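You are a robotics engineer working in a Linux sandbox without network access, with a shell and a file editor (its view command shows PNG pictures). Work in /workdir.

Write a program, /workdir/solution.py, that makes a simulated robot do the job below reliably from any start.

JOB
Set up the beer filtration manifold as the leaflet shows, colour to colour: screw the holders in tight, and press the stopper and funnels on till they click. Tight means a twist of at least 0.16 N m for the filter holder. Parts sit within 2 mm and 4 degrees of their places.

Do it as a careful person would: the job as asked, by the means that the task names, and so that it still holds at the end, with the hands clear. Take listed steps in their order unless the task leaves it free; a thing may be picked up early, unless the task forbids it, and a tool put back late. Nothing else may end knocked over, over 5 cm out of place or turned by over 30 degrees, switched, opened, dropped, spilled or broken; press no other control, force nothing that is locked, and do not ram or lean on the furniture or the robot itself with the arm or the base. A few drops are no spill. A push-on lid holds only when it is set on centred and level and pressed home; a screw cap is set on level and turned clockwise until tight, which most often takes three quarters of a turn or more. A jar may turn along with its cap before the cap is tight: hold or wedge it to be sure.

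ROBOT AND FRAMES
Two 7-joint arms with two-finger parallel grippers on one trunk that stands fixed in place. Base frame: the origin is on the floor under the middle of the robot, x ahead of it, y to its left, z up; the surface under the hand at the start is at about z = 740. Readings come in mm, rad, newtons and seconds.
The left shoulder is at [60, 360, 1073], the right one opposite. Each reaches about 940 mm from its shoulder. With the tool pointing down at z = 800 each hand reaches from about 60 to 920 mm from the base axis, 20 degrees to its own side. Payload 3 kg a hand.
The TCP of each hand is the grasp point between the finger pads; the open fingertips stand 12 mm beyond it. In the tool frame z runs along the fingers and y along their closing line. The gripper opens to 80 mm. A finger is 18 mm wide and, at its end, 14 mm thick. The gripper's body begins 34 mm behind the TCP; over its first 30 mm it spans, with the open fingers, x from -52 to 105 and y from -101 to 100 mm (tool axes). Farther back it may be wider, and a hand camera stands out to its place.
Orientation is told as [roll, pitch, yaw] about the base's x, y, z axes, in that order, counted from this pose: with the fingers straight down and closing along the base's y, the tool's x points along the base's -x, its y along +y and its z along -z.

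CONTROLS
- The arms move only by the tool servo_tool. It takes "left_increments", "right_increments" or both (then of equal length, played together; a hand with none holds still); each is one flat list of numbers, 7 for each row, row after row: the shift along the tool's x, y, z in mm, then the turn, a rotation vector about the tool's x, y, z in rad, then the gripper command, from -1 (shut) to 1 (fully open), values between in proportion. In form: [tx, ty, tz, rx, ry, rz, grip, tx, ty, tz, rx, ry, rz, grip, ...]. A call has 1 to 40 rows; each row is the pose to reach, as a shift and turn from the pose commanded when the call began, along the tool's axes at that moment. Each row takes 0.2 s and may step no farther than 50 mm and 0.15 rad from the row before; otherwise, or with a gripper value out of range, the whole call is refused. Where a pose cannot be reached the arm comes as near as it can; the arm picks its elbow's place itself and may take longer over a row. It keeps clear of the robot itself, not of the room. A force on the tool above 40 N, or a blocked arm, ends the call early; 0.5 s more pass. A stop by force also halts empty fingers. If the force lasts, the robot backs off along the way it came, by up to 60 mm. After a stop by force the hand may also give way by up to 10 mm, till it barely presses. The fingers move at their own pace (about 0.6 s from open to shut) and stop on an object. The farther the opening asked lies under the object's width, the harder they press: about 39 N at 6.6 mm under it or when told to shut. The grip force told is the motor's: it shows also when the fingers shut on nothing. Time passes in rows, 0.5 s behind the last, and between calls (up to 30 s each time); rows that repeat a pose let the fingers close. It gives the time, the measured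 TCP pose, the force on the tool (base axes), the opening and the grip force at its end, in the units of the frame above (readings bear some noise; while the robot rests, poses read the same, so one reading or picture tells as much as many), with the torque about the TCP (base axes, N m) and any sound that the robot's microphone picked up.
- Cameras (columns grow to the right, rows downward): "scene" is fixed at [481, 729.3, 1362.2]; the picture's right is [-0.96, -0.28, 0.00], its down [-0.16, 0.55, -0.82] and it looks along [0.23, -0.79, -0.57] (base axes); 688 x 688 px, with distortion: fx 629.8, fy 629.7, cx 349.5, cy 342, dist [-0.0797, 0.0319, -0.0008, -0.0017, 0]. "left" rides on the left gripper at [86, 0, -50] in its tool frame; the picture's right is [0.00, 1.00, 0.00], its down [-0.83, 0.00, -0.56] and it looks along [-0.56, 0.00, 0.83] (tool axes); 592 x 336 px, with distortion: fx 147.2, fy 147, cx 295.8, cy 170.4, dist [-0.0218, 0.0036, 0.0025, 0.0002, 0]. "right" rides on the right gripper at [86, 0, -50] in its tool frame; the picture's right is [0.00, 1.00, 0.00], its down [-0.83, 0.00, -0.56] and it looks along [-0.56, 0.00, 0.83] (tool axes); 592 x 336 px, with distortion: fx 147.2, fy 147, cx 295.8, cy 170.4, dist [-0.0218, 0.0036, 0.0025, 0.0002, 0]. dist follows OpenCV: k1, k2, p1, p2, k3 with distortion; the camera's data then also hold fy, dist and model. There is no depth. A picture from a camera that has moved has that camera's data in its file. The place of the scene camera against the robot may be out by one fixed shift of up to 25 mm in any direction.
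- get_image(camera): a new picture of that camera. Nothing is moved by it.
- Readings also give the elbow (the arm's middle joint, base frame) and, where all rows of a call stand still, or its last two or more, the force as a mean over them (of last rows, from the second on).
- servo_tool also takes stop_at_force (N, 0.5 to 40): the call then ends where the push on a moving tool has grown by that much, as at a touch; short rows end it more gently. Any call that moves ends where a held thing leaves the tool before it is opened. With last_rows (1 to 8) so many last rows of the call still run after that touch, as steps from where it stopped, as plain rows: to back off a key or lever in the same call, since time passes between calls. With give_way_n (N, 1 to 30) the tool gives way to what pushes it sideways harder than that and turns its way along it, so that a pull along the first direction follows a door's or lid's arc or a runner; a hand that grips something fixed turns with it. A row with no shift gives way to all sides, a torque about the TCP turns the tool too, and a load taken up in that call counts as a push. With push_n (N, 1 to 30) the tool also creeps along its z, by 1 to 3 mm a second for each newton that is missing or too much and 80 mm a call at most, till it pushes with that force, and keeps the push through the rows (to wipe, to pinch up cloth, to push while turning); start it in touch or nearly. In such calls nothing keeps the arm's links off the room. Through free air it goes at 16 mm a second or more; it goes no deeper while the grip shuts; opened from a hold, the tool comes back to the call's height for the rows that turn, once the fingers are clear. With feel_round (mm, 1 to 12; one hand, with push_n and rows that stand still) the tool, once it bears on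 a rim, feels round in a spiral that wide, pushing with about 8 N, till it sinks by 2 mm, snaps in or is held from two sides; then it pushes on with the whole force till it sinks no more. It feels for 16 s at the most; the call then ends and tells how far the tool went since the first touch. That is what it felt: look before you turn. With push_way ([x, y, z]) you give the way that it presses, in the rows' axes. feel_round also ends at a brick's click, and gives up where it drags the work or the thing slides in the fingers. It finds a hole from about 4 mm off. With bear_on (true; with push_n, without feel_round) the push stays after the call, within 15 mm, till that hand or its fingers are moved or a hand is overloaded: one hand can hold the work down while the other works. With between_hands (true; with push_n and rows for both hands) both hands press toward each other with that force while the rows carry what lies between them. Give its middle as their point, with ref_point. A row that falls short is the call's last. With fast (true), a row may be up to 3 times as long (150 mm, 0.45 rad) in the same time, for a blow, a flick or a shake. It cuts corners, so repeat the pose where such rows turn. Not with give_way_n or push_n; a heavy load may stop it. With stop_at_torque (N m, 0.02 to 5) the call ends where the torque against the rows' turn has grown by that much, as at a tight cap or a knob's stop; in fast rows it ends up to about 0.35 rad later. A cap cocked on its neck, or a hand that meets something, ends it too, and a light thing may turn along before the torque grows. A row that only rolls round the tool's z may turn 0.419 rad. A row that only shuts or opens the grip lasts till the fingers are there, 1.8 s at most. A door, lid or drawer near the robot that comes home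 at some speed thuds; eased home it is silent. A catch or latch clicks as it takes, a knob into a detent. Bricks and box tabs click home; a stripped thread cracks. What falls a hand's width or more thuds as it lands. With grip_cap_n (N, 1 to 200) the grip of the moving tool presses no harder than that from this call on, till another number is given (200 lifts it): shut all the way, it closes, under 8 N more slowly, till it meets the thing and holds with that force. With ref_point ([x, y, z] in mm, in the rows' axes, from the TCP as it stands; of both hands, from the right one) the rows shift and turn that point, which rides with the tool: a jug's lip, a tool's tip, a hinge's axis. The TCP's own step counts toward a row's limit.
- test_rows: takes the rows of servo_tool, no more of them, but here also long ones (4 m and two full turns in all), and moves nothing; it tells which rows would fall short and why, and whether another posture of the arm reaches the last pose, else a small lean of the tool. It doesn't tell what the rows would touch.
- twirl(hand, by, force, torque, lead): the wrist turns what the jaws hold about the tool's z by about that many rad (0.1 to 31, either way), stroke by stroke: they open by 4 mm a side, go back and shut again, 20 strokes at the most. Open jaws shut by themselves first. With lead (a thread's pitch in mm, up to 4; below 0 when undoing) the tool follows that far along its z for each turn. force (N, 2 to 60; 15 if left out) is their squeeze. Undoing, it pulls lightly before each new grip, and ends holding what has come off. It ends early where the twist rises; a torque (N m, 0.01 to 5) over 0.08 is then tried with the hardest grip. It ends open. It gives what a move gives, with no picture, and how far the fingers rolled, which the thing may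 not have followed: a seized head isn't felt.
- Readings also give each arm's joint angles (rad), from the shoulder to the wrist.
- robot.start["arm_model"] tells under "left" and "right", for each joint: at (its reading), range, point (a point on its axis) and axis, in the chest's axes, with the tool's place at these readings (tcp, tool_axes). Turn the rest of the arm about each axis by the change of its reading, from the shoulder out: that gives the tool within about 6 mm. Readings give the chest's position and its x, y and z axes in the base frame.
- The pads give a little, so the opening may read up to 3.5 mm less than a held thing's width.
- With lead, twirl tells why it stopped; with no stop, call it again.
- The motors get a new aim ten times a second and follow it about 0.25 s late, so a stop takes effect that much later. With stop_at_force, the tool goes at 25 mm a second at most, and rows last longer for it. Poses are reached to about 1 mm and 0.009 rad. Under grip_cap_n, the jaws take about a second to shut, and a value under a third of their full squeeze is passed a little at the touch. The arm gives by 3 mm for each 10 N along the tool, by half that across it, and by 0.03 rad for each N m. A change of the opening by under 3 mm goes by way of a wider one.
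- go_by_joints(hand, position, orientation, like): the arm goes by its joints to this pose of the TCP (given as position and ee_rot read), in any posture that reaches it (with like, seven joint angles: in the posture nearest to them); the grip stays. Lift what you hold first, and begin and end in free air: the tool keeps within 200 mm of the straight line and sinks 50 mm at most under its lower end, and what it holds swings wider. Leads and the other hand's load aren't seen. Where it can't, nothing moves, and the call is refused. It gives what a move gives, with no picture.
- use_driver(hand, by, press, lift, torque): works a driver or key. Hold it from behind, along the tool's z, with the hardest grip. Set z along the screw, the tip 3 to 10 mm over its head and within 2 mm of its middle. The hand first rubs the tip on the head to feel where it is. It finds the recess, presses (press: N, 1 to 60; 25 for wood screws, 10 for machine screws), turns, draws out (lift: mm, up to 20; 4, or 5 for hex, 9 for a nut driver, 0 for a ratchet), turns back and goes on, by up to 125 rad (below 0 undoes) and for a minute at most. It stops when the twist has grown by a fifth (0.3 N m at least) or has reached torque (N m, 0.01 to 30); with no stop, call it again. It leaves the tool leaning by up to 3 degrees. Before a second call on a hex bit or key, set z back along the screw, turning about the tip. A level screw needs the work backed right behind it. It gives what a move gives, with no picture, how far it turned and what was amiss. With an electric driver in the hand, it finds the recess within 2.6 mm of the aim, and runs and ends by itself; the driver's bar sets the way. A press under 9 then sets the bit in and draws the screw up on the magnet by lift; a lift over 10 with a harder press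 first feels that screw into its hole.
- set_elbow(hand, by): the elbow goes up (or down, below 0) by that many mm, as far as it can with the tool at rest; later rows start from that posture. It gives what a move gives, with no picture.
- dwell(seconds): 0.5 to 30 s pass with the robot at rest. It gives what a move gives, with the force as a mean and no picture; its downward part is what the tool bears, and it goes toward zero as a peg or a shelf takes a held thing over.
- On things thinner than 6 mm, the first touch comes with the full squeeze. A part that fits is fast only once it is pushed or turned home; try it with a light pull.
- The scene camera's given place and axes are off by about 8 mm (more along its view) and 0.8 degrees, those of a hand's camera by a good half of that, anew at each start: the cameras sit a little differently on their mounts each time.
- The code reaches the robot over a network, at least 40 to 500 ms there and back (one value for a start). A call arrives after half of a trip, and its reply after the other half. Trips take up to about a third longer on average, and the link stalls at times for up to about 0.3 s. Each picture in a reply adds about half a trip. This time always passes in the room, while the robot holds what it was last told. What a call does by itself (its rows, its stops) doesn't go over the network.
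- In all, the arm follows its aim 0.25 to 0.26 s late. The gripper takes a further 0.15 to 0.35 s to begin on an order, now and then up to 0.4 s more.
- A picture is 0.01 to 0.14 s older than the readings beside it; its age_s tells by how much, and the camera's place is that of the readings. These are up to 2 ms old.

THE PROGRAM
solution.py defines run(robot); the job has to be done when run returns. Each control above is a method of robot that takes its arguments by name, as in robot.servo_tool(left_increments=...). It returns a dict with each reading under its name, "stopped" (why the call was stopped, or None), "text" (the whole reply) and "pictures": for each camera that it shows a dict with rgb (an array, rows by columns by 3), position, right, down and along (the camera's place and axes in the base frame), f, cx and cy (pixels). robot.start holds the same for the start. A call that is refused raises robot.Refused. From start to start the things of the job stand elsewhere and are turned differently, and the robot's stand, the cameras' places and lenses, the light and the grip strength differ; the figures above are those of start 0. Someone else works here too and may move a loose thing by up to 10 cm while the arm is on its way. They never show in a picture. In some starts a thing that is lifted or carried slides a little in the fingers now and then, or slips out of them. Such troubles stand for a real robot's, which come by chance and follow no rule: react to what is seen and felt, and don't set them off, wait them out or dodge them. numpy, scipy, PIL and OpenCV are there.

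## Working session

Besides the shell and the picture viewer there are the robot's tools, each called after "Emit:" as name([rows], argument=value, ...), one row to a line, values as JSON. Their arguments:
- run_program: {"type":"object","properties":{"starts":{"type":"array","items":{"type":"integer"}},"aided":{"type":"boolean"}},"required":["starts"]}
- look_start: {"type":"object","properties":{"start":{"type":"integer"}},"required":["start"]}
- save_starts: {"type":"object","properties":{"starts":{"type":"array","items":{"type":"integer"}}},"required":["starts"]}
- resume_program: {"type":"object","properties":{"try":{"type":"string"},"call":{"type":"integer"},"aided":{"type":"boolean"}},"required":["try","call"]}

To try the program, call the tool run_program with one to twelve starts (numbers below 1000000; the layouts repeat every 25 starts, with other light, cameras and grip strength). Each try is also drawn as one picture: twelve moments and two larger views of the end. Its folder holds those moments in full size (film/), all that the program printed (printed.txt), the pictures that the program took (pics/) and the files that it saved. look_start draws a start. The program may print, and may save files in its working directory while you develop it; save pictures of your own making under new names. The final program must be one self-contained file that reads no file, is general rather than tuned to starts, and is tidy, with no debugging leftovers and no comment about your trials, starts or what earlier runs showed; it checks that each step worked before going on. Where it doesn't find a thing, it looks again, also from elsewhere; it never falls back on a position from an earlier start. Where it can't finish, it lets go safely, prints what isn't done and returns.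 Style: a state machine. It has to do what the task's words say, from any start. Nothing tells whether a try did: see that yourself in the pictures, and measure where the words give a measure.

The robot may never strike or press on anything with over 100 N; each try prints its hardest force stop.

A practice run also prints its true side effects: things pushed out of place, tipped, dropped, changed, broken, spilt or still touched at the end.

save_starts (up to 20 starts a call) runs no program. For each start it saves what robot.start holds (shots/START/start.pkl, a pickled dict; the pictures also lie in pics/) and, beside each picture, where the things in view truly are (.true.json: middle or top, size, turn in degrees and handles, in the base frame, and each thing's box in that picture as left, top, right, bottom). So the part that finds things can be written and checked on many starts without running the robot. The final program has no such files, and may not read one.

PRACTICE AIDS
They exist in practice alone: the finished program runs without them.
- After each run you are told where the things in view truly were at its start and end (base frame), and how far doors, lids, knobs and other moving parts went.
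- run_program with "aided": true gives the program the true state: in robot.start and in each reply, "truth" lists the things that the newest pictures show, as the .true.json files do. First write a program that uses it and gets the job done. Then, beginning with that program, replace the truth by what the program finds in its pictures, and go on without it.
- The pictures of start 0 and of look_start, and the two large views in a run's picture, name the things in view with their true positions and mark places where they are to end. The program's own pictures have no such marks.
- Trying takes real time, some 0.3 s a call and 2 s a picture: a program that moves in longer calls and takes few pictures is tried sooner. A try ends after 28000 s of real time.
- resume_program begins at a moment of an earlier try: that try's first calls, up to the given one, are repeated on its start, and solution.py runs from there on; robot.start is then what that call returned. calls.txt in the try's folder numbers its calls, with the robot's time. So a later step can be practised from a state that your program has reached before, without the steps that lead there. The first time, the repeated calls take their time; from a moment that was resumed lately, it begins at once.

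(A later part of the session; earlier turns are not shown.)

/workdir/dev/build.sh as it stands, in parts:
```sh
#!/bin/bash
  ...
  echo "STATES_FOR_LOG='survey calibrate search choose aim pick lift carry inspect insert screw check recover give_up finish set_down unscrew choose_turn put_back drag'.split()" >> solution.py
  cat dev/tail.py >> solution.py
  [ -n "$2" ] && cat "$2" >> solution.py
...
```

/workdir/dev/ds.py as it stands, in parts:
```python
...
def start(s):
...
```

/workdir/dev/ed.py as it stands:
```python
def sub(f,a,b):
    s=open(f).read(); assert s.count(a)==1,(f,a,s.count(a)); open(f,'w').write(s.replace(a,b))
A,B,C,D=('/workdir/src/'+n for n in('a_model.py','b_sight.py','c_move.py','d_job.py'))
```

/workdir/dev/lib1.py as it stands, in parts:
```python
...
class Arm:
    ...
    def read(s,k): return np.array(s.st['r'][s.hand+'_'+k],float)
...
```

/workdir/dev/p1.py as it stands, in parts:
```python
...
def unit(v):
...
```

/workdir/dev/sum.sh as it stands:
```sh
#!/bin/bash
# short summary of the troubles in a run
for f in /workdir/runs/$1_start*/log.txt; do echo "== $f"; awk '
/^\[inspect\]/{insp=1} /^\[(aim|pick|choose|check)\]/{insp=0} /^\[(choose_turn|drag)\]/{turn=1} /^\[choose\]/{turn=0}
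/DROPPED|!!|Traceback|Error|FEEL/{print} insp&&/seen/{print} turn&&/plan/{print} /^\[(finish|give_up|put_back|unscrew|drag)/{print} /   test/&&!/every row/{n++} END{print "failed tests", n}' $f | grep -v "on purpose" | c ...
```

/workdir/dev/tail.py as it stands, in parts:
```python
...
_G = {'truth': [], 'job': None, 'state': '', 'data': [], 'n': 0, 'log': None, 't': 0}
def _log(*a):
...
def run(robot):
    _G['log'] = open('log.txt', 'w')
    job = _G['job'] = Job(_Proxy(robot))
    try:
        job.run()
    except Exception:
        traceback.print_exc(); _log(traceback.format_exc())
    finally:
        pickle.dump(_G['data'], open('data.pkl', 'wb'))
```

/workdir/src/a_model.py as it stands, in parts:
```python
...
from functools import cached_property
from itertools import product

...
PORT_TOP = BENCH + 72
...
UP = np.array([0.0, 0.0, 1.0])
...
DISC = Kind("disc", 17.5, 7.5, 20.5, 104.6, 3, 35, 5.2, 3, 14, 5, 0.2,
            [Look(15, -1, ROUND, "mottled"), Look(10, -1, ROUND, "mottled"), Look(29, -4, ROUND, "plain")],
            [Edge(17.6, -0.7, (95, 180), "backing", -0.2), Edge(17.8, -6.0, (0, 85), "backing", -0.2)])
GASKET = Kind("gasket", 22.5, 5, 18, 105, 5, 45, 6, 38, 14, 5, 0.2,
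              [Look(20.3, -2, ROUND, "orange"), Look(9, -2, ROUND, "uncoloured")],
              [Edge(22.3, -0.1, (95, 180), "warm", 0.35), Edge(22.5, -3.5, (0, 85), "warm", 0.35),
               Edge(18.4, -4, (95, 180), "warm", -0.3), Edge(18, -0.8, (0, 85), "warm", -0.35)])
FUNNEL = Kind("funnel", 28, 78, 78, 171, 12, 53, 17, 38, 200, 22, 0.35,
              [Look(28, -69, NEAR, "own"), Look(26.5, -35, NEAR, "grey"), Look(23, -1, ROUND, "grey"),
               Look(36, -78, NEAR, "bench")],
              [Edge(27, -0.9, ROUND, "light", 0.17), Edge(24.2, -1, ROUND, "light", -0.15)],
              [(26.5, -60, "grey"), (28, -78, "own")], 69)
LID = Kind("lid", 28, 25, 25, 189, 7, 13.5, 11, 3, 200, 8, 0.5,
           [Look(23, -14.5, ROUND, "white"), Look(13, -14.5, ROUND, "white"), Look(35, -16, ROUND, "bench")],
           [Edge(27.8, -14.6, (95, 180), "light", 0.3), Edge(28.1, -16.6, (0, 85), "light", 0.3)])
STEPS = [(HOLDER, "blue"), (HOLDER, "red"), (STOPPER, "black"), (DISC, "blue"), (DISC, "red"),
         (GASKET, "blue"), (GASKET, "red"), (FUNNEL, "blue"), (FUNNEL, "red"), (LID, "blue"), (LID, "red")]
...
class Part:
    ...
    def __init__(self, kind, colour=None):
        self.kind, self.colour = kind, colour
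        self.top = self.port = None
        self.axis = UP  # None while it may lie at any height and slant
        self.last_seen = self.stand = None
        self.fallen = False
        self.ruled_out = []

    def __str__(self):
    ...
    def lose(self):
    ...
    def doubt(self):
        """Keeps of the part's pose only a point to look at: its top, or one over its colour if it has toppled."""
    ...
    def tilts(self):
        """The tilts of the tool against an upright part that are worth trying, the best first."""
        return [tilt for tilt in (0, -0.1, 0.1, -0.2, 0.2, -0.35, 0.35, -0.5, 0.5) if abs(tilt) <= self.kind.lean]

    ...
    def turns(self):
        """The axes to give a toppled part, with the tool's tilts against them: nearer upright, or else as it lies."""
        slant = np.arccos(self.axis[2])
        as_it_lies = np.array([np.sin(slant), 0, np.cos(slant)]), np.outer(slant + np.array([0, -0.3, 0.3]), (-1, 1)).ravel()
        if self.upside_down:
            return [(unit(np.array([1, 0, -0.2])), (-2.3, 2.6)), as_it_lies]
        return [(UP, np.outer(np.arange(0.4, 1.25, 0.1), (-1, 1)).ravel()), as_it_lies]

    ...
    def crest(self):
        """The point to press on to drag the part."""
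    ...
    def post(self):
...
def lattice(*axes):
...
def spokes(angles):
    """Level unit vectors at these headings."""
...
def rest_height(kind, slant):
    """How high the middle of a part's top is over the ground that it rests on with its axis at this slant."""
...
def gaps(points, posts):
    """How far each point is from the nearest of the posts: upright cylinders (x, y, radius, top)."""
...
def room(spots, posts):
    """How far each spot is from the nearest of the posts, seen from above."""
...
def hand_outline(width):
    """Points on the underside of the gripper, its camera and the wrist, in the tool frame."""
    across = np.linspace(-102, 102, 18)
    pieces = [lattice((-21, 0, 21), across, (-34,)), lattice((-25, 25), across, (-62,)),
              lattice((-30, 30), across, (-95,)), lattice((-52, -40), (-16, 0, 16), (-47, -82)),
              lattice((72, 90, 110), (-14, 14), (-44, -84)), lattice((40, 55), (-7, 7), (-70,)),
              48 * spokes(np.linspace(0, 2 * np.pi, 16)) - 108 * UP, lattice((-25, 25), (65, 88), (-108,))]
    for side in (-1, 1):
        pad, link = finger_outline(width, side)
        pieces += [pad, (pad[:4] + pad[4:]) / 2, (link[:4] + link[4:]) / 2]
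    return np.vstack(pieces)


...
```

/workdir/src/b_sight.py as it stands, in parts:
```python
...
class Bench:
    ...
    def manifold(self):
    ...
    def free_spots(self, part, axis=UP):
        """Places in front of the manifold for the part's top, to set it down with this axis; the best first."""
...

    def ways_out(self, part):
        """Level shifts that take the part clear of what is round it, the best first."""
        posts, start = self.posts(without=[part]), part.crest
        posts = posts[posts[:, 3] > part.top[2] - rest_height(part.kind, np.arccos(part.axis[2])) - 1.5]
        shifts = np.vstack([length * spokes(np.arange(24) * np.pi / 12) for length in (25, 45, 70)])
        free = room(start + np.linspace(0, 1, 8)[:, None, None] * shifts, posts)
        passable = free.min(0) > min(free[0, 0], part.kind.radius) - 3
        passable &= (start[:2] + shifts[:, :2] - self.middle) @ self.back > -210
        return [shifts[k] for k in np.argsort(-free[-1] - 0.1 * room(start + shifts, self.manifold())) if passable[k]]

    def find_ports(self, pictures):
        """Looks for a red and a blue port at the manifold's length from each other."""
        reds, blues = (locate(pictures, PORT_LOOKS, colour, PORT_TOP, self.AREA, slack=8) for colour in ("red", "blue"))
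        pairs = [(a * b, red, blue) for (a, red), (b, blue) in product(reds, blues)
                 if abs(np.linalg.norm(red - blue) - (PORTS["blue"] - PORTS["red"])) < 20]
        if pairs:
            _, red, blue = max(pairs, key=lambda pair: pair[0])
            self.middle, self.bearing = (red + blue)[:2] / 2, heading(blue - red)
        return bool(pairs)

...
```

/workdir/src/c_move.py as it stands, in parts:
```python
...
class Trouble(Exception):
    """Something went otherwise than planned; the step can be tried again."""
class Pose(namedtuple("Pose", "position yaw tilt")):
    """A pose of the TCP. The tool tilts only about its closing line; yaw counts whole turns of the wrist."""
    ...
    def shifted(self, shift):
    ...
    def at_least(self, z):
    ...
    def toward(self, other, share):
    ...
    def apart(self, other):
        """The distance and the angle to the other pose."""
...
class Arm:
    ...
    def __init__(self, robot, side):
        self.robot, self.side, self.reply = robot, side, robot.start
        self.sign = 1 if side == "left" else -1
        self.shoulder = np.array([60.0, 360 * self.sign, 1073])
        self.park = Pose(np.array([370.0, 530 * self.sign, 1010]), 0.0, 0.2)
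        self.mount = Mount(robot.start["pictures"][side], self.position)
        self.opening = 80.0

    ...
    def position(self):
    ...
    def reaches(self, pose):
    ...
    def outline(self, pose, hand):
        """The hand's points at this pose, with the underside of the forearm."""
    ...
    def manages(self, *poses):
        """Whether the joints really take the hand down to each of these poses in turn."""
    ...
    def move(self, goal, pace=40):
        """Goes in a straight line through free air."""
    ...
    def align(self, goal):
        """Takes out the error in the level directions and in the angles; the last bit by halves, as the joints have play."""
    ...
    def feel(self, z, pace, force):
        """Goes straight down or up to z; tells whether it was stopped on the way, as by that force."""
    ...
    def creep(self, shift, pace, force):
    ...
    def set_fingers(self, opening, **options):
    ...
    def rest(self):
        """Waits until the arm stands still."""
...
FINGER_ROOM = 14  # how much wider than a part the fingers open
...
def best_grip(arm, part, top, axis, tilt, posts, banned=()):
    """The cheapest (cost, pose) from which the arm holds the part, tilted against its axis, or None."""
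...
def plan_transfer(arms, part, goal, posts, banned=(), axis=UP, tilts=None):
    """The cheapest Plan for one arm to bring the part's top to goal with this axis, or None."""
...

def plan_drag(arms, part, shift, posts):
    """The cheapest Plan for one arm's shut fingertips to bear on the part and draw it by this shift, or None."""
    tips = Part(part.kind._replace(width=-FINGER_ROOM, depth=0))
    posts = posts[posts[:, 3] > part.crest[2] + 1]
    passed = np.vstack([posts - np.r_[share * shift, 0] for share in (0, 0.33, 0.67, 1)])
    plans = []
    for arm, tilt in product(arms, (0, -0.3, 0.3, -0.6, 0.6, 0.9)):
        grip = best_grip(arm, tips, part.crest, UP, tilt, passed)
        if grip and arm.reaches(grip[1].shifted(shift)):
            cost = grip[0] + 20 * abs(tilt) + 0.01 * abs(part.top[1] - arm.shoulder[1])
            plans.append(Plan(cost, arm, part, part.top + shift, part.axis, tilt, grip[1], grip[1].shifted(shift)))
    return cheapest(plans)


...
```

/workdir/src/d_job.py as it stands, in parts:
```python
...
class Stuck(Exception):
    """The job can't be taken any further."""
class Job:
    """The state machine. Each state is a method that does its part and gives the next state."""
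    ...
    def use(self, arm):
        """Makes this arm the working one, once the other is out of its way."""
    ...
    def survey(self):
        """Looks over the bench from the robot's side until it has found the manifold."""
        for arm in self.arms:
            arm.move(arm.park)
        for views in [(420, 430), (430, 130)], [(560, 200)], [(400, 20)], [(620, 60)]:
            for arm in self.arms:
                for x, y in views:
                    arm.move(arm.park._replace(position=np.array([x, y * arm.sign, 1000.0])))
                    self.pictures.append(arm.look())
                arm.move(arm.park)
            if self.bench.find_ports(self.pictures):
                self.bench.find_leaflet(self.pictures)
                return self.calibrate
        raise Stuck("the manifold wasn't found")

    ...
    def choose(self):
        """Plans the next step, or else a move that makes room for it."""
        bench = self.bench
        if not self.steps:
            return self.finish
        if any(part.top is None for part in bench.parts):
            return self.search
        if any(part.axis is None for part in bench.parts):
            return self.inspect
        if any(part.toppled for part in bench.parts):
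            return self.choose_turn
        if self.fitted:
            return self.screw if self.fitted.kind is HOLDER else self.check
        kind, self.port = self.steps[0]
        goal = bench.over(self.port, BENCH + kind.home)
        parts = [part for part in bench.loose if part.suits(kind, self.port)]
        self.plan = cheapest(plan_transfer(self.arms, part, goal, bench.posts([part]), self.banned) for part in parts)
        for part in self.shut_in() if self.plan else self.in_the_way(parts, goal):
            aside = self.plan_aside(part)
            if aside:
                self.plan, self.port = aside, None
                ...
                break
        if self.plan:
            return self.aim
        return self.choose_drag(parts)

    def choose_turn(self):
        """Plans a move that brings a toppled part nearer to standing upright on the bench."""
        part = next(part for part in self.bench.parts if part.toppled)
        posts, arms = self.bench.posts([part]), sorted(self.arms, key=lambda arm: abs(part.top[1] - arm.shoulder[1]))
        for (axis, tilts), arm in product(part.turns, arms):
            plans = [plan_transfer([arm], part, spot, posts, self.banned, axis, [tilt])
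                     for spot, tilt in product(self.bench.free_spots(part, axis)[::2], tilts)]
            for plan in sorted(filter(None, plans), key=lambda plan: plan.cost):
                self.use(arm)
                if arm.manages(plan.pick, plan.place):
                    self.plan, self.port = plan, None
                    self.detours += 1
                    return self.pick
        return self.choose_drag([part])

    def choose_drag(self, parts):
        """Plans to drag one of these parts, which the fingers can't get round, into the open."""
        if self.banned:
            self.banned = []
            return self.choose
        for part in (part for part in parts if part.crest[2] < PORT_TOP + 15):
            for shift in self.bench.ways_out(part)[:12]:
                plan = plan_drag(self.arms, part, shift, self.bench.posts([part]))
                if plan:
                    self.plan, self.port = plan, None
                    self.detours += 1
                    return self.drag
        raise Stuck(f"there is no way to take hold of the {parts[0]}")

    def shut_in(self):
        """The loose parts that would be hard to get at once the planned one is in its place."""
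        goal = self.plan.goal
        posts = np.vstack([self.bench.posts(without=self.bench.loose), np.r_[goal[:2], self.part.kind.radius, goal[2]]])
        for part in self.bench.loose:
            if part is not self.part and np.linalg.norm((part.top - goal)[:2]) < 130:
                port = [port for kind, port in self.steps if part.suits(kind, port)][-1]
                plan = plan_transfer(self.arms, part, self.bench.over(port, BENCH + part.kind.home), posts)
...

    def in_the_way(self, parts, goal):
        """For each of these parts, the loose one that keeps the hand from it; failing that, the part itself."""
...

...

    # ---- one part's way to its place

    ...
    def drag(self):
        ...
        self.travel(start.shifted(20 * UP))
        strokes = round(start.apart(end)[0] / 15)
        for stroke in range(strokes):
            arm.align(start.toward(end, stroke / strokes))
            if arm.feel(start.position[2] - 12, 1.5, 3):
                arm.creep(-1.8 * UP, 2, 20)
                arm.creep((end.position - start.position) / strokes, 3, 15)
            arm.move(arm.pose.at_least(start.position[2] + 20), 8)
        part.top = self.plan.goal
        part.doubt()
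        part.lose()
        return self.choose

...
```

View /workdir/runs/032_start22/film.png

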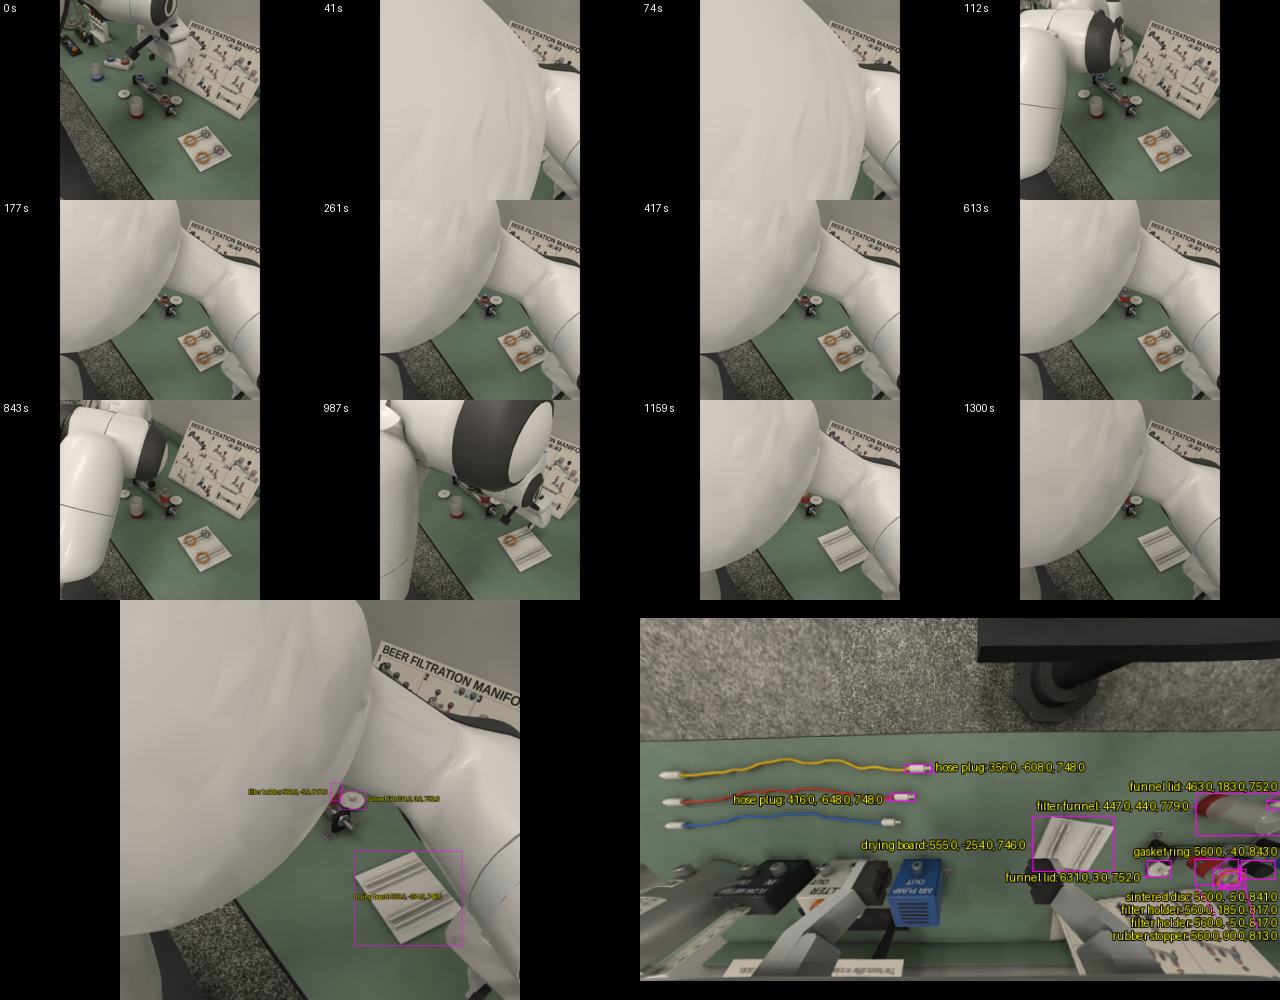

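```bash
cd /workdir/dev; cp -r ../src src_v5; cat > e2.py <<'EOF'
from ed import *
# ---- model
sub(A,'''        """The tilts of the tool against an upright part that are worth trying, the best first."""
        return [tilt''','''        """The tilts of the tool against the part's axis that are worth trying to take it as it is, the best first."""
        if self.toppled:
            return list(np.outer(np.arccos(self.axis[2]) + np.array([0, -0.3, 0.3]), (-1, 1)).ravel())
        return [tilt''')
sub(A,'''        slant = np.arccos(self.axis[2])
        as_it_lies = np.array([np.sin(slant), 0, np.cos(slant)]), np.outer(slant + np.array([0, -0.3, 0.3]), (-1, 1)).ravel()
''','''        as_it_lies = np.array([np.hypot(*self.axis[:2]), 0, self.axis[2]]), self.tilts
''')
# ---- bench
s=open(B).read()
a=s.index('    def ways_out(self'); b=s.index('    def find_ports(self')
s=s[:a]+'''    def ways_out(self, part):
        """Level shifts on which the part passes what is round it; those that end most in the open first."""
        posts, spine = self.posts(without=[part]), part.top - np.outer((0.25, 0.75), part.kind.height * part.axis)
        posts = posts[posts[:, 3] > part.top[2] - rest_height(part.kind, np.arccos(part.axis[2])) - 1.5]
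        lengths = (25, 45, 70, 110, 160, 220) if part.toppled else (25, 45, 70)
        shifts = np.vstack([length * spokes(np.arange(24) * np.pi / 12) for length in lengths])
        free = np.min([room(point + np.linspace(0, 1, 12)[:, None, None] * shifts, posts) for point in spine], 0)
        passable = free.min(0) > min(free[0, 0], part.kind.radius) - 3
        ends = part.crest + shifts
        passable &= (abs((ends[:, :2] - self.middle) @ self.back) < 210) & (abs((ends[:, :2] - self.middle) @ self.along) < 480)
        return [shifts[k] for k in np.argsort(-free[-1] - 0.1 * room(ends, self.manifold())) if passable[k]]

'''+s[b:]
open(B,'w').write(s)
# ---- planning
sub(C,'''def plan_drag(arms, part, shift, posts):
    """The cheapest Plan for one arm's shut fingertips to bear on the part and draw it by this shift, or None."""
''','''def can_hold(arms, part, top, posts):
    """Whether a hand would get round the part, with room to spare, if its top were there."""
    wider = posts + [0, 0, 6, 0]
    return any(best_grip(arm, part, top, part.axis, tilt, wider) for tilt, arm in product(part.tilts, arms))


def plan_drag(arms, part, shift, posts):
    """The cheapest Plan for one arm's shut fingertips to draw the part along this shift, by 70 at most, or None."""
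    shift = shift * min(1, 70 / np.linalg.norm(shift))
''')
sub(C,'''np.array([370.0, 530 * self.sign, 1010]), 0.0, 0.2)''','''np.array([370.0, 530 * self.sign, 1010]), -0.6 * self.sign, 0.2)''')
# ---- job
sub(D,'''arm.move(arm.park._replace(position=np.array([x, y * arm.sign, 1000.0])))''','''arm.move(Pose(np.array([x, y * arm.sign, 1000.0]), 0.0, 0.2))''')
s=open(D).read()
a=s.index('        for part in self.shut_in() if self.plan else'); b=s.index('    def shut_in(self)')
s=s[:a]+'''        if self.plan:
            self.detour(self.plan_aside(self.shut_in()))
            return self.aim
        blocking = [other for part in parts for other in self.in_the_way(part, goal, UP)]
        return self.aim if self.detour(self.plan_aside(blocking + parts)) else self.choose_drag(parts)

    def choose_turn(self):
        """Plans a move that brings a toppled part nearer to standing upright on the bench."""
        part = next(part for part in self.bench.parts if part.toppled)
        posts, arms = self.bench.posts([part]), sorted(self.arms, key=lambda arm: abs(part.top[1] - arm.shoulder[1]))
        for (axis, tilts), arm in product(part.turns, arms):
            plans = [plan_transfer([arm], part, spot, posts, self.banned, axis, [tilt])
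                     for spot, tilt in product(self.bench.free_spots(part, axis)[::2], tilts)]
            for plan in sorted(filter(None, plans), key=lambda plan: plan.cost):
                self.use(arm)
                if arm.manages(plan.pick, plan.place):
                    self.detour(plan)
                    return self.pick
        blocking = self.in_the_way(part, part.top, part.axis)
        return self.aim if self.detour(self.plan_aside(blocking)) else self.choose_drag([part])

    def choose_drag(self, parts):
        """Plans to drag one of these parts, which the fingers can't get round, toward a place where they can."""
        if self.banned:
            self.banned = []
            return self.choose
        for part in (part for part in parts if part.crest[2] < PORT_TOP + 15):
            posts, shifts = self.bench.posts([part]), self.bench.ways_out(part)
            useful = (shift for shift in sorted(shifts, key=lambda shift: round(np.linalg.norm(shift)))
                      if part.toppled and can_hold(self.arms, part, part.top + shift, posts))
            for shift in chain(islice(useful, 8), shifts[:12]):
                if self.detour(plan_drag(self.arms, part, shift, posts)):
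                    return self.drag
        raise Stuck(f"there is no way to take hold of the {parts[0]}")

    def detour(self, plan):
        """Takes up this plan, if it is one, for a move that leads to a spot on the bench."""
        if plan:
            self.plan, self.port = plan, None
            self.detours += 1
        return bool(plan)

'''+s[b:]
a=s.index('    def in_the_way(self'); b=s.index("    # ---- one part's way")
s=s[:a]+'''    def in_the_way(self, part, goal, axis):
        """The upright loose parts that keep the hand from bringing this one to goal."""
        plan = plan_transfer(self.arms, part, goal, self.bench.posts(without=self.bench.loose), self.banned, axis)
        if not plan:
            return []
        hand = hand_outline(part.kind.width + FINGER_ROOM)
        swept = np.vstack([plan.arm.outline(pose, hand) for pose in (plan.pick, plan.place)])
        return [other for other in self.bench.loose
                if other is not part and not other.toppled and gaps(swept, other.post[None]).min() < 4]

    def plan_aside(self, parts):
        """A Plan that takes the first possible of these parts to a free spot, or None."""
        plans = (plan_transfer(self.arms, part, spot, self.bench.posts([part]), self.banned)
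                 for part in parts for spot in self.bench.free_spots(part))
        return next(filter(None, plans), None)

'''+s[b:]
open(D,'w').write(s)
sub(D,'''        strokes = round(start.apart(end)[0] / 15)
        for stroke in range(strokes):
            arm.align(start.toward(end, stroke / strokes))
            if arm.feel(start.position[2] - 12, 1.5, 3):
                arm.creep(-1.8 * UP, 2, 20)
                arm.creep((end.position - start.position) / strokes, 3, 15)
''','''        strokes = round(start.apart(end)[0] / 13)
        step, side = (end.position - start.position) / strokes, np.cross(part.axis, UP)
        roll = side * (side @ step)  # a lying part rolls sideways, half as far as the fingers go
        for stroke in range(strokes):
            arm.align(start.shifted(stroke * step - roll / 2))
            if arm.feel(start.position[2] - 12, 1.5, 3):
                arm.creep(-1.8 * UP, 2, 20)
                arm.creep(step + roll, 3, 15)
''')
sub(A,'from itertools import product','from itertools import chain, islice, product')
EOF
python e2.py; cat > p_lie.py <<'EOF'
# dev patch: lay a funnel down behind the manifold, along it
_rng = np.random.default_rng(int(time.time() * 1000) % 100000)
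_init0 = Job.__init__
def _init(self, robot):
    _init0(self, robot); self.steps = [s for s in STEPS if s[0] not in (DISC, GASKET)]
Job.__init__ = _init
_lift0 = Job.lift; _dropped = []
def _lift(self):
    nxt = _lift0(self)
    if self.port == 'red' and self.part.kind is FUNNEL and not _dropped:
        _dropped.append(1); a = self.arm; b = self.bench; hand = self.hand(); posts = b.posts()
        poses = [Pose(np.r_[b.middle + t * b.back + s * b.along, z], yaw * a.sign, tilt) for z in (835, 845, 855, 870, 890) for t, s in zip(_rng.uniform(55, 105, 30), _rng.uniform(-70, 70, 30)) for yaw in (-1.57, 1.57) for tilt in (0.8, -0.8)]
        pose = next(p for p in poses if a.reaches(p) and a.reaches(p.at_least(990)) and all(gaps(a.outline(p.shifted(u * UP), hand), posts).min() > 5 for u in (0, 30, 60, 100)) and room(p.position, posts[posts[:, 3] < 830]) > 35 and a.manages(p))
        a.move(a.pose.at_least(1000), 15); a.move(pose.at_least(1000), 15); a.move(pose, 10)
        a.set_fingers(self.part.kind.width + 12); a.move(a.pose.at_least(990), 15); a.set_fingers(0); a.rest(); a.reply['stopped'] = 'drop'
        _log('   DROPPED', self.part, pose); raise Trouble('dropped on purpose')
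    return nxt
_lift.__name__ = 'lift'; Job.lift = _lift
_choose0 = Job.choose
def _choose(self):
    return self.finish if self.steps[0][0] is LID else _choose0(self)
_choose.__name__ = 'choose'; Job.choose = _choose
Job.shut_in = lambda self: []
_drop0 = Job.note_drop
def _nd(self):
    steps = list(self.steps); _drop0(self); self.steps = steps
Job.note_drop = _nd
EOF
cd /workdir; python - <<'EOF'
s=open('dev/tail.py').read()
s=s.replace("pickle.dump(_G['data'], open('data.pkl', 'wb'))","pickle.dump(_G['data'][-45:], open('data.pkl', 'wb'))")
open('dev/tail.py','w').write(s)
EOF
dev/build.sh dev dev/p_lie.py; sed -n '/def choose(self)/,/def choose_turn/p' src/d_job.py
```

```text
1632 solution.py
    def choose(self):
        """Plans the next step, or else a move that makes room for it."""
        bench = self.bench
        if not self.steps:
            return self.finish
        if any(part.top is None for part in bench.parts):
            return self.search
        if any(part.axis is None for part in bench.parts):
            return self.inspect
        if any(part.toppled for part in bench.parts):
            return self.choose_turn
        if self.fitted:
            return self.screw if self.fitted.kind is HOLDER else self.check
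        kind, self.port = self.steps[0]
        goal = bench.over(self.port, BENCH + kind.home)
        parts = [part for part in bench.loose if part.suits(kind, self.port)]
        self.plan = cheapest(plan_transfer(self.arms, part, goal, bench.posts([part]), self.banned) for part in parts)
        if self.plan:
            self.detour(self.plan_aside(self.shut_in()))
            return self.aim
        blocking = [other for part in parts for other in self.in_the_way(part, goal, UP)]
        return self.aim if self.detour(self.plan_aside(blocking + parts)) else self.choose_drag(parts)

    def choose_turn(self):
```

Emit:
run_program(starts=[7,18,19,20], aided=true)

```text
start 7: the program ran to its end; ended at 1059 s after 411 calls; force stops 0; side effects: none; picture: runs/034_start7/film.png
truly, at the start (base frame, mm): sintered disc middle [627.0, -288.0, 757.0], turned -81.0 degrees; gasket ring middle [558.0, -299.0, 755.0], turned -81.0 degrees; funnel lid middle [507.0, -10.0, 752.0], turned 169.0 degrees; sintered disc middle [640.0, -371.0, 757.0], turned -81.0 degrees; gasket ring middle [571.0, -382.0, 755.0], turned -81.0 degrees; funnel lid middle [417.0, -377.0, 752.0], turned 38.0 degrees; filter holder middle [652.0, 292.0, 769.0], turned -70.0 degrees; filter funnel middle [398.0, 337.0, 779.0], turned 88.0 degrees; filter holder middle [683.0, 207.0, 769.0], turned -70.0 degrees; filter funnel middle [676.0, -24.0, 779.0], turned -104.0 degrees; rubber stopper middle [417.0, -78.0, 755.0], turned 138.0 degrees; socket block middle [667.0, 250.0, 752.0], turned -70.0 degrees; drying board middle [599.0, -335.0, 746.0], turned -81.0 degrees; manifold leaflet middle [870.0, -53.0, 873.0], turned -83.0 degrees
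truly, at the end (base frame, mm): sintered disc middle [627.0, -288.0, 757.0], turned -81.0 degrees; gasket ring middle [558.0, -299.0, 755.0], turned -81.0 degrees; funnel lid middle [507.0, -10.0, 752.0], turned 169.0 degrees; sintered disc middle [640.0, -371.0, 757.0], turned -81.0 degrees; gasket ring middle [571.0, -382.0, 755.0], turned -81.0 degrees; funnel lid middle [417.0, -377.0, 752.0], turned 38.0 degrees; filter holder middle [610.0, 85.0, 817.0], turned -69.0 degrees; filter funnel middle [610.0, 85.0, 872.0], turned 79.0 degrees; filter holder middle [610.0, -105.0, 817.0], turned -71.0 degrees; filter funnel middle [610.0, -105.0, 872.0], turned -84.0 degrees; rubber stopper middle [610.0, -10.0, 813.0], turned 138.0 degrees; air filter middle [465.0, 595.0, 769.0], turned -90.0 degrees; air filter middle [465.0, 650.0, 769.0], turned -90.0 degrees; spacer sleeve middle [465.0, 695.0, 762.0], turned -90.0 degrees; stirrer motor middle [580.0, 620.0, 778.0], turned -90.0 degrees; hose plug middle [406.0, -708.0, 748.0], turned 0.0 degrees
lift: dropped on purpose
The manifold is set up.

start 18: the program ran to its end; ended at 1276 s after 558 calls; force stops 0; side effects: none; picture: runs/034_start18/film.png
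truly, at the start (base frame, mm): sintered disc middle [597.0, -309.0, 757.0], turned -115.0 degrees; gasket ring middle [534.0, -280.0, 755.0], turned -115.0 degrees; funnel lid middle [473.0, -20.0, 752.0], turned -179.0 degrees; sintered disc middle [562.0, -385.0, 757.0], turned -115.0 degrees; gasket ring middle [498.0, -356.0, 755.0], turned -115.0 degrees; funnel lid middle [434.0, -109.0, 752.0], turned -151.0 degrees; filter holder middle [638.0, 374.0, 769.0], turned -77.0 degrees; filter funnel middle [406.0, 229.0, 779.0], turned 20.0 degrees; filter holder middle [659.0, 286.0, 769.0], turned -77.0 degrees; filter funnel middle [705.0, 143.0, 779.0], turned -45.0 degrees; rubber stopper middle [529.0, 178.0, 755.0], turned -16.0 degrees; drying board middle [548.0, -332.0, 746.0], turned -115.0 degrees; socket block middle [648.0, 330.0, 752.0], turned -77.0 degrees
truly, at the end (base frame, mm): sintered disc middle [597.0, -309.0, 757.0], turned -115.0 degrees; gasket ring middle [534.0, -280.0, 755.0], turned -115.0 degrees; funnel lid middle [473.0, -20.0, 752.0], turned -179.0 degrees; sintered disc middle [562.0, -385.0, 757.0], turned -115.0 degrees; gasket ring middle [498.0, -356.0, 755.0], turned -115.0 degrees; funnel lid middle [434.0, -109.0, 752.0], turned -151.0 degrees; filter holder middle [610.0, 85.0, 817.0], turned -76.0 degrees; filter funnel middle [610.0, 85.0, 872.0], turned 21.0 degrees; filter funnel middle [409.0, 113.0, 768.0], turned -83.0 degrees; rubber stopper middle [610.0, -10.0, 813.0], turned -34.0 degrees; air filter middle [465.0, 595.0, 769.0], turned -90.0 degrees; hose plug middle [406.0, -708.0, 748.0], turned 0.0 degrees; stirrer motor middle [580.0, 620.0, 778.0], turned -90.0 degrees; peg board middle [465.0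, 720.0, 749.0], turned -90.0 degrees; hose plug middle [466.0, -748.0, 748.0], turned 0.0 degrees; drying board middle [548.0, -332.0, 746.0], turned -115.0 degrees
lift: dropped on purpose
pick: the hand was stopped on its way down
pick: the hand was stopped on its way down
carry: the hand was stopped on its way down
Not done: funnel at the red port, lid at the blue port, lid at the red port

start 19: the program ran to its end; ended at 919 s after 425 calls; force stops 0; side effects: none; picture: runs/034_start19/film.png
truly, at the start (base frame, mm): sintered disc middle [551.0, -199.0, 757.0], turned -82.0 degrees; gasket ring middle [482.0, -208.0, 755.0], turned -82.0 degrees; funnel lid middle [424.0, 4.0, 752.0], turned 141.0 degrees; sintered disc middle [562.0, -282.0, 757.0], turned -82.0 degrees; gasket ring middle [493.0, -291.0, 755.0], turned -82.0 degrees; funnel lid middle [676.0, 52.0, 752.0], turned 99.0 degrees; filter holder middle [612.0, 428.0, 769.0], turned -98.0 degrees; filter funnel middle [568.0, 55.0, 779.0], turned -111.0 degrees; filter holder middle [599.0, 339.0, 769.0], turned -98.0 degrees; filter funnel middle [413.0, 291.0, 779.0], turned -149.0 degrees; rubber stopper middle [486.0, 487.0, 755.0], turned -88.0 degrees; drying board middle [522.0, -245.0, 746.0], turned -82.0 degrees; socket block middle [605.0, 384.0, 752.0], turned -98.0 degrees; manifold leaflet middle [877.0, 24.0, 873.0], turned -86.0 degrees; air filter middle [465.0, 695.0, 769.0], turned -90.0 degrees
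truly, at the end (base frame, mm): sintered disc middle [551.0, -199.0, 757.0], turned -82.0 degrees; gasket ring middle [482.0, -208.0, 755.0], turned -82.0 degrees; funnel lid middle [424.0, 4.0, 752.0], turned 141.0 degrees; sintered disc middle [562.0, -282.0, 757.0], turned -82.0 degrees; gasket ring middle [493.0, -291.0, 755.0], turned -82.0 degrees; filter holder middle [610.0, 185.0, 817.0], turned -102.0 degrees; filter funnel middle [610.0, 185.0, 872.0], turned -112.0 degrees; filter holder middle [610.0, -5.0, 817.0], turned -108.0 degrees; filter funnel middle [610.0, -5.0, 872.0], turned 99.0 degrees; rubber stopper middle [610.0, 90.0, 813.0], turned -88.0 degrees; hose plug middle [406.0, -608.0, 748.0], turned 0.0 degrees; hose plug middle [466.0, -648.0, 748.0], turned 0.0 degrees; socket block middle [605.0, 384.0, 752.0], turned -98.0 degrees; sparger tube middle [685.0, 745.0, 829.0], turned -90.0 degrees; drying board middle [522.0, -245.0, 746.0], turned -82.0 degrees; temperature probe middle [685.0, 795.0, 829.0], turned -90.0 degrees
lift: dropped on purpose
The manifold is set up.

start 20: the program ran to its end; ended at 1505 s after 681 calls; force stops 0; side effects: none; picture: runs/034_start20/film.png
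truly, at the start (base frame, mm): sintered disc middle [690.0, -193.0, 757.0], turned -56.0 degrees; gasket ring middle [633.0, -232.0, 755.0], turned -56.0 degrees; funnel lid middle [498.0, -75.0, 752.0], turned -5.0 degrees; sintered disc middle [738.0, -262.0, 757.0], turned -56.0 degrees; gasket ring middle [680.0, -301.0, 755.0], turned -56.0 degrees; funnel lid middle [421.0, -318.0, 752.0], turned 32.0 degrees; filter holder middle [560.0, 318.0, 769.0], turned -97.0 degrees; filter funnel middle [427.0, 319.0, 779.0], turned -40.0 degrees; filter holder middle [548.0, 229.0, 769.0], turned -97.0 degrees; filter funnel middle [667.0, -30.0, 779.0], turned 6.0 degrees; rubber stopper middle [666.0, 262.0, 755.0], turned 132.0 degrees; socket block middle [554.0, 274.0, 752.0], turned -97.0 degrees; drying board middle [685.0, -247.0, 746.0], turned -56.0 degrees
truly, at the end (base frame, mm): sintered disc middle [697.0, -208.0, 755.0], turned -56.0 degrees; gasket ring middle [632.0, -238.0, 755.0], turned -58.0 degrees; funnel lid middle [498.0, -75.0, 752.0], turned -5.0 degrees; sintered disc middle [739.0, -263.0, 757.0], turned -56.0 degrees; gasket ring middle [681.0, -302.0, 755.0], turned -56.0 degrees; funnel lid middle [421.0, -318.0, 752.0], turned 32.0 degrees; filter holder middle [610.0, 85.0, 817.0], turned -110.0 degrees; filter funnel middle [610.0, 85.0, 872.0], turned -50.0 degrees; filter holder middle [610.0, -105.0, 817.0], turned -100.0 degrees; filter funnel middle [650.0, -172.0, 772.0], turned 157.0 degrees; rubber stopper middle [610.0, -10.0, 813.0], turned 123.0 degrees; hose plug middle [406.0, -708.0, 748.0], turned 0.0 degrees; stirrer motor middle [580.0, 620.0, 778.0], turned -90.0 degrees; peg board middle [465.0, 720.0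, 749.0], turned -90.0 degrees; hose plug middle [466.0, -748.0, 748.0], turned 0.0 degrees; port stopper middle [580.0, 720.0, 772.0], turned -90.0 degrees
lift: the left arm was stopped: stopped in row 10 (left hand): the held thing left the tool; the commanded pose is now the measured one
Not done: funnel at the red port, lid at the blue port, lid at the red port
```

```bash
cd /workdir; dev/sum.sh 034 175 | sed 's/true-d.*tilt/tilt/; s/ cd \[.*//' | grep -v "^\[drag" | cut -c1-150
```

```text
== /workdir/runs/034_start18/log.txt
   DROPPED red funnel Pose(position=array([690.9, -80.1, 835. ]), yaw=-1.57, tilt=-0.8)
   seen red funnel 0.84 at [679.5  -8.2 769. ] [[-0.05, 1.0, 0.01]] tilt 91 [680.0, -47.0, 768.0]
   plan red funnel right c3.7 pick [681.1 -39.4 808.6] y0.31 t0.00 place [ 699.2 -107.   808.6] y0.31 t0.00
   seen red funnel 0.83 at [707.7 -69.7 767.8] [[-0.1, 0.99, -0.0]] tilt 91 [711.0, -108.0, 767.0]
   plan red funnel right c3.0 pick [ 710.9 -100.7  807.9] y0.16 t0.00 place [733.4 -61.8 807.9] y0.16 t0.00
   seen red funnel 0.80 at [753.  -52.2 770.3] [[-0.12, 0.99, 0.03]] tilt 91 [758.0, -90.0, 768.0]
   plan red funnel right c3.2 pick [756.8 -83.1 809.4] y0.16 t0.00 place [ 738.6 -150.7  809.4] y0.16 t0.00
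   seen red funnel 0.86 at [ 715.1 -103.   767. ] [[0.02, 1.0, -0.02]] tilt 91 [715.0, -141.0, 767.0]
   plan red funnel right c2.6 pick [ 714.4 -134.2  807.5] y0.16 t0.00 place [ 726.1 -177.7  807.5] y0.16 t0.00
   seen red funnel 0.83 at [ 737.3 -144.1  767.7] [[-0.01, 1.0, -0.01]] tilt 91 [738.0, -181.0, 767.0]
   plan red funnel right c14.3 pick [ 737.5 -161.1  771.8] y1.58 t-0.00 place [467.2 110.  771.8] y0.00 t0.00
   seen red funnel 0.80 at [486.3 108.8 768.9] [[1.0, -0.02, 0.01]] tilt 91 [448.0, 110.0, 767.0]
   plan red funnel left c30.3 pick [471.8 109.1 771.9] y-0.02 t0.66 place [407.2 111.  803.5] y-0.31 t-0.90
   !! Trouble the hand was stopped on its way down
   seen red funnel 0.82 at [485.9 110.  768.7] [[1.0, 0.02, 0.01]] tilt 91 [448.0, 110.0, 767.0]
   plan red funnel right c45.0 pick [471.4 109.7 771.7] y0.02 t0.66 place [407.4 138.6 803.5] y0.47 t-0.90
   !! Trouble the hand was stopped on its way down
   seen red funnel 0.83 at [486.2 110.4 767.6] [[1.0, 0.01, -0.01]] tilt 91 [448.0, 110.0, 767.0]
   plan red funnel left c28.1 pick [469.2 110.2 771.7] y-3.13 t0.00 place [432.2 110.  771.7] y-3.14 t0.00
   seen red funnel 0.86 at [446.7 110.7 769. ] [[1.0, 0.01, 0.01]] tilt 91 [410.0, 110.0, 768.0]
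   plan red funnel left c41.6 pick [431.8 110.6 772.2] y-3.13 t-0.56 place [413.2 138.5 803.2] y-0.47 t1.00
   !! Trouble the hand was stopped on its way down
[give_up] t1242 #545 red funnel  left
[put_back] t1242 #545 red funnel  left
failed tests 
== /workdir/runs/034_start19/log.txt
   DROPPED red funnel Pose(position=array([707.3, 110.1, 835. ]), yaw=-1.57, tilt=0.8)
   seen red funnel 0.82 at [758.7  54.4 772. ] [[0.09, -0.99, 0.05]] tilt 91 [754.0, 92.0, 768.0]
   plan red funnel left c3.1 pick [756.   85.4 810.4] y-0.16 t0.00 place [737.9  17.8 810.4] y-0.16 t0.00
   seen red funnel 0.82 at [710.5 -10.8 768.7] [[-0.03, -1.0, 0.01]] tilt 91 [712.0, 27.0, 767.0]
   plan red funnel right c3.6 pick [711.3  20.3 808.5] y0.31 t0.00 place [711.3 -49.7 808.5] y0.31 t0.00
   seen red funnel 0.84 at [713.2 -70.9 767.8] [[-0.01, -1.0, -0.0]] tilt 91 [714.0, -33.0, 767.0]
   plan red funnel right c62.9 pick [713.3 -55.3 771.6] y1.56 t-0.37 place [441.7 151.6 802.4] y2.51 t1.20
   seen red funnel 0.75 at [444.6 148.1 818.7] [[0.0, 0.0, 1.0]] tilt 0 [445.0, 148.0, 779.0]
[finish] t915 #424 red funnel red left
failed tests 3
== /workdir/runs/034_start20/log.txt
   FEEL ['the left tool went since the first touch: [0.1, -0.4, 0.1]']
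   seen red funnel 0.82 at [ 648.7 -200.9  779.6] [[-0.2, -0.97, 0.15]] tilt 83 [656.0, -164.0, 773.0]
   plan red funnel right c1.6 pick [ 655.  -170.8  814.8] y0.16 t0.00 place [ 679.2 -177.2  814.8] y0.16 t0.00
   seen red funnel 0.82 at [ 648.7 -199.5  782.6] [[-0.24, -0.95, 0.19]] tilt 83 [656.0, -161.0, 772.0]
   plan red funnel right c1.6 pick [ 656.1 -169.8  816.6] y0.16 t0.00 place [ 668.6 -191.5  816.6] y0.16 t0.00
   seen red funnel 0.83 at [ 638.9 -203.7  780.4] [[-0.39, -0.91, 0.16]] tilt 83 [653.0, -169.0, 773.0]
   plan red funnel right c1.6 pick [ 651.  -175.4  815.3] y0.16 t0.00 place [ 668.7 -193.1  815.3] y0.16 t0.00
   seen red funnel 0.86 at [ 638.1 -203.   780.8] [[-0.38, -0.91, 0.17]] tilt 81 [653.0, -168.0, 773.0]
   plan red funnel right c1.6 pick [ 650.  -174.6  815.5] y0.16 t0.00 place [ 625.  -174.6  815.5] y0.16 t0.00
   seen red funnel 0.83 at [ 638.8 -202.9  773.2] [[-0.42, -0.91, 0.06]] tilt 87 [653.0, -168.0, 772.0]
   plan red funnel right c2.5 pick [ 651.9 -174.6  811.3] y-0.16 t0.00 place [ 669.6 -192.3  811.3] y-0.16 t0.00
   seen red funnel 0.88 at [ 634.3 -205.7  778.3] [[-0.43, -0.89, 0.13]] tilt 85 [651.0, -172.0, 773.0]
   plan red funnel right c1.6 pick [ 647.8 -177.8  814.1] y0.16 t0.00 place [ 623.7 -171.4  814.1] y0.16 t0.00
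   seen red funnel 0.88 at [ 634.  -206.1  778.4] [[-0.44, -0.89, 0.14]] tilt 85 [651.0, -172.0, 772.0]
   plan red funnel right c1.6 pick [ 647.8 -178.5  814.1] y0.16 t0.00 place [ 623.7 -172.   814.1] y0.16 t0.00
   seen red funnel 0.87 at [ 635.1 -205.8  778.2] [[-0.44, -0.89, 0.13]] tilt 85 [651.0, -171.0, 772.0]
   plan red funnel right c1.6 pick [ 648.9 -178.1  814. ] y0.16 t0.00 place [ 623.9 -178.1  814. ] y0.16 t0.00
   seen red funnel 0.84 at [ 633.1 -207.7  778.5] [[-0.43, -0.89, 0.13]] tilt 85 [650.0, -174.0, 773.0]
   plan red funnel right c1.5 pick [ 646.7 -179.9  814.3] y0.16 t0.00 place [ 622.5 -173.5  814.3] y0.16 t0.00
   seen red funnel 0.88 at [ 630.7 -206.4  778.4] [[-0.47, -0.87, 0.14]] tilt 85 [649.0, -174.0, 773.0]
   plan red funnel right c1.6 pick [ 645.5 -179.3  814.2] y0.16 t0.00 place [ 621.3 -172.8  814.2] y0.16 t0.00
   seen red funnel 0.86 at [ 631.2 -207.1  778. ] [[-0.47, -0.87, 0.13]] tilt 85 [649.0, -174.0, 773.0]
   plan red funnel right c1.9 pick [ 645.9 -179.9  813.9] y0.16 t0.00 place [ 621.7 -173.4  813.9] y0.16 t0.00
   seen red funnel 0.88 at [ 633.7 -206.1  776.8] [[-0.45, -0.89, 0.12]] tilt 85 [650.0, -172.0, 772.0]
   plan red funnel right c3.9 pick [ 647.8 -178.5  813.2] y0.16 t0.00 place [ 623.6 -172.   813.2] y0.16 t0.00
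[give_up] t1493 #678 red funnel  right
failed tests 
== /workdir/runs/034_start7/log.txt
   DROPPED red funnel Pose(position=array([682.1,   6. , 835. ]), yaw=1.57, tilt=-0.8)
   seen red funnel 0.88 at [681.  -56.4 767.4] [[-0.0, -1.0, -0.01]] tilt 91 [682.0, -19.0, 768.0]
   plan red funnel right c3.8 pick [681.1 -25.2 807.7] y0.00 t0.00 place [693.6  -3.5 807.7] y0.00 t0.00
   seen red funnel 0.83 at [705.7 -37.  767.3] [[0.01, -1.0, -0.01]] tilt 91 [706.0, 1.0, 767.0]
   plan red funnel right c3.5 pick [705.4  -5.8 807.7] y0.16 t0.00 place [705.4 -75.8 807.7] y0.16 t0.00
   seen red funnel 0.81 at [706.4 -99.3 768.1] [[0.02, -1.0, 0.0]] tilt 91 [706.0, -60.0, 767.0]
   plan red funnel right c2.8 pick [705.9 -68.1 808. ] y0.16 t0.00 place [ 705.9 -138.1  808. ] y0.16 t0.00
   seen red funnel 0.87 at [ 706.  -159.5  768. ] [[0.04, -1.0, -0.0]] tilt 91 [705.0, -121.0, 767.0]
   plan red funnel right c56.7 pick [ 705.4 -144.   771.7] y1.61 t-0.37 place [ 447.7 -127.7  802.4] y0.63 t1.20
   seen red funnel 0.67 at [ 449.3 -132.   818.7] [[0.0, 0.0, 1.0]] tilt 0 [450.0, -132.0, 779.0]
[finish] t1054 #410 red funnel red right
failed tests 3
```

```bash
cd /workdir/dev; cat > e3b.py <<'EOF'
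from ed import *
sub(D,'''        roll = side * (side @ step)  # a lying part rolls sideways, half as far as the fingers go
''','''        behind = -0.6 * side * (side @ step)  # so that a lying part can't roll back from under the fingers
''')
sub(D,'stroke * step - roll / 2','stroke * step + behind')
sub(D,'arm.creep(step + roll, 3, 15)','arm.creep(step, 3, 15)')
sub(D,'''        part.top = self.plan.goal
        part.doubt()
        part.lose()
''','''        part.drags.append((part.crest, unit(step)))
        part.top = self.plan.goal
        part.doubt()
        part.lose()
''')
sub(A,'''        self.ruled_out = []
''','''        self.ruled_out = []  # places where it was looked for in vain
        self.drags = []  # where it was dragged from, and which way
''')
sub(B,'''        return [shifts[k] for k in np.argsort(-free[-1]''','''        for start, way in part.drags:
            if np.linalg.norm((start - part.crest)[:2]) < 12:
                passable &= unit(shifts) @ way < 0.9
        return [shifts[k] for k in np.argsort(-free[-1]''')
sub(A,'''              48 * spokes(np.linspace(0, 2 * np.pi, 16)) - 108 * UP, lattice((-25, 25), (65, 88), (-108,))]
''','''              lattice((-25, 25), (65, 88), (-108,))]
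    ring = spokes(np.linspace(0, 2 * np.pi, 16, endpoint=False))
    pieces += [radius * ring - back * UP for radius, back in [(48, 108), (50, 145), (54, 180), (54, 215), (50, 250)]]
''')
EOF
python e3b.py; sed -i 's/a.move(a.pose.at_least(1000), 15); a.move(pose.at_least(1000), 15); a.move(pose, 10)/a.move(a.pose.at_least(1010), 15); a.move(pose.at_least(1010), 15); a.move(pose, 10)/; s/_rng.uniform(55, 105, 30)/_rng.uniform(48, 90, 30)/' p_lie.py; cd ..; dev/build.sh dev dev/p_lie.py
```

```text
1639 solution.py
```

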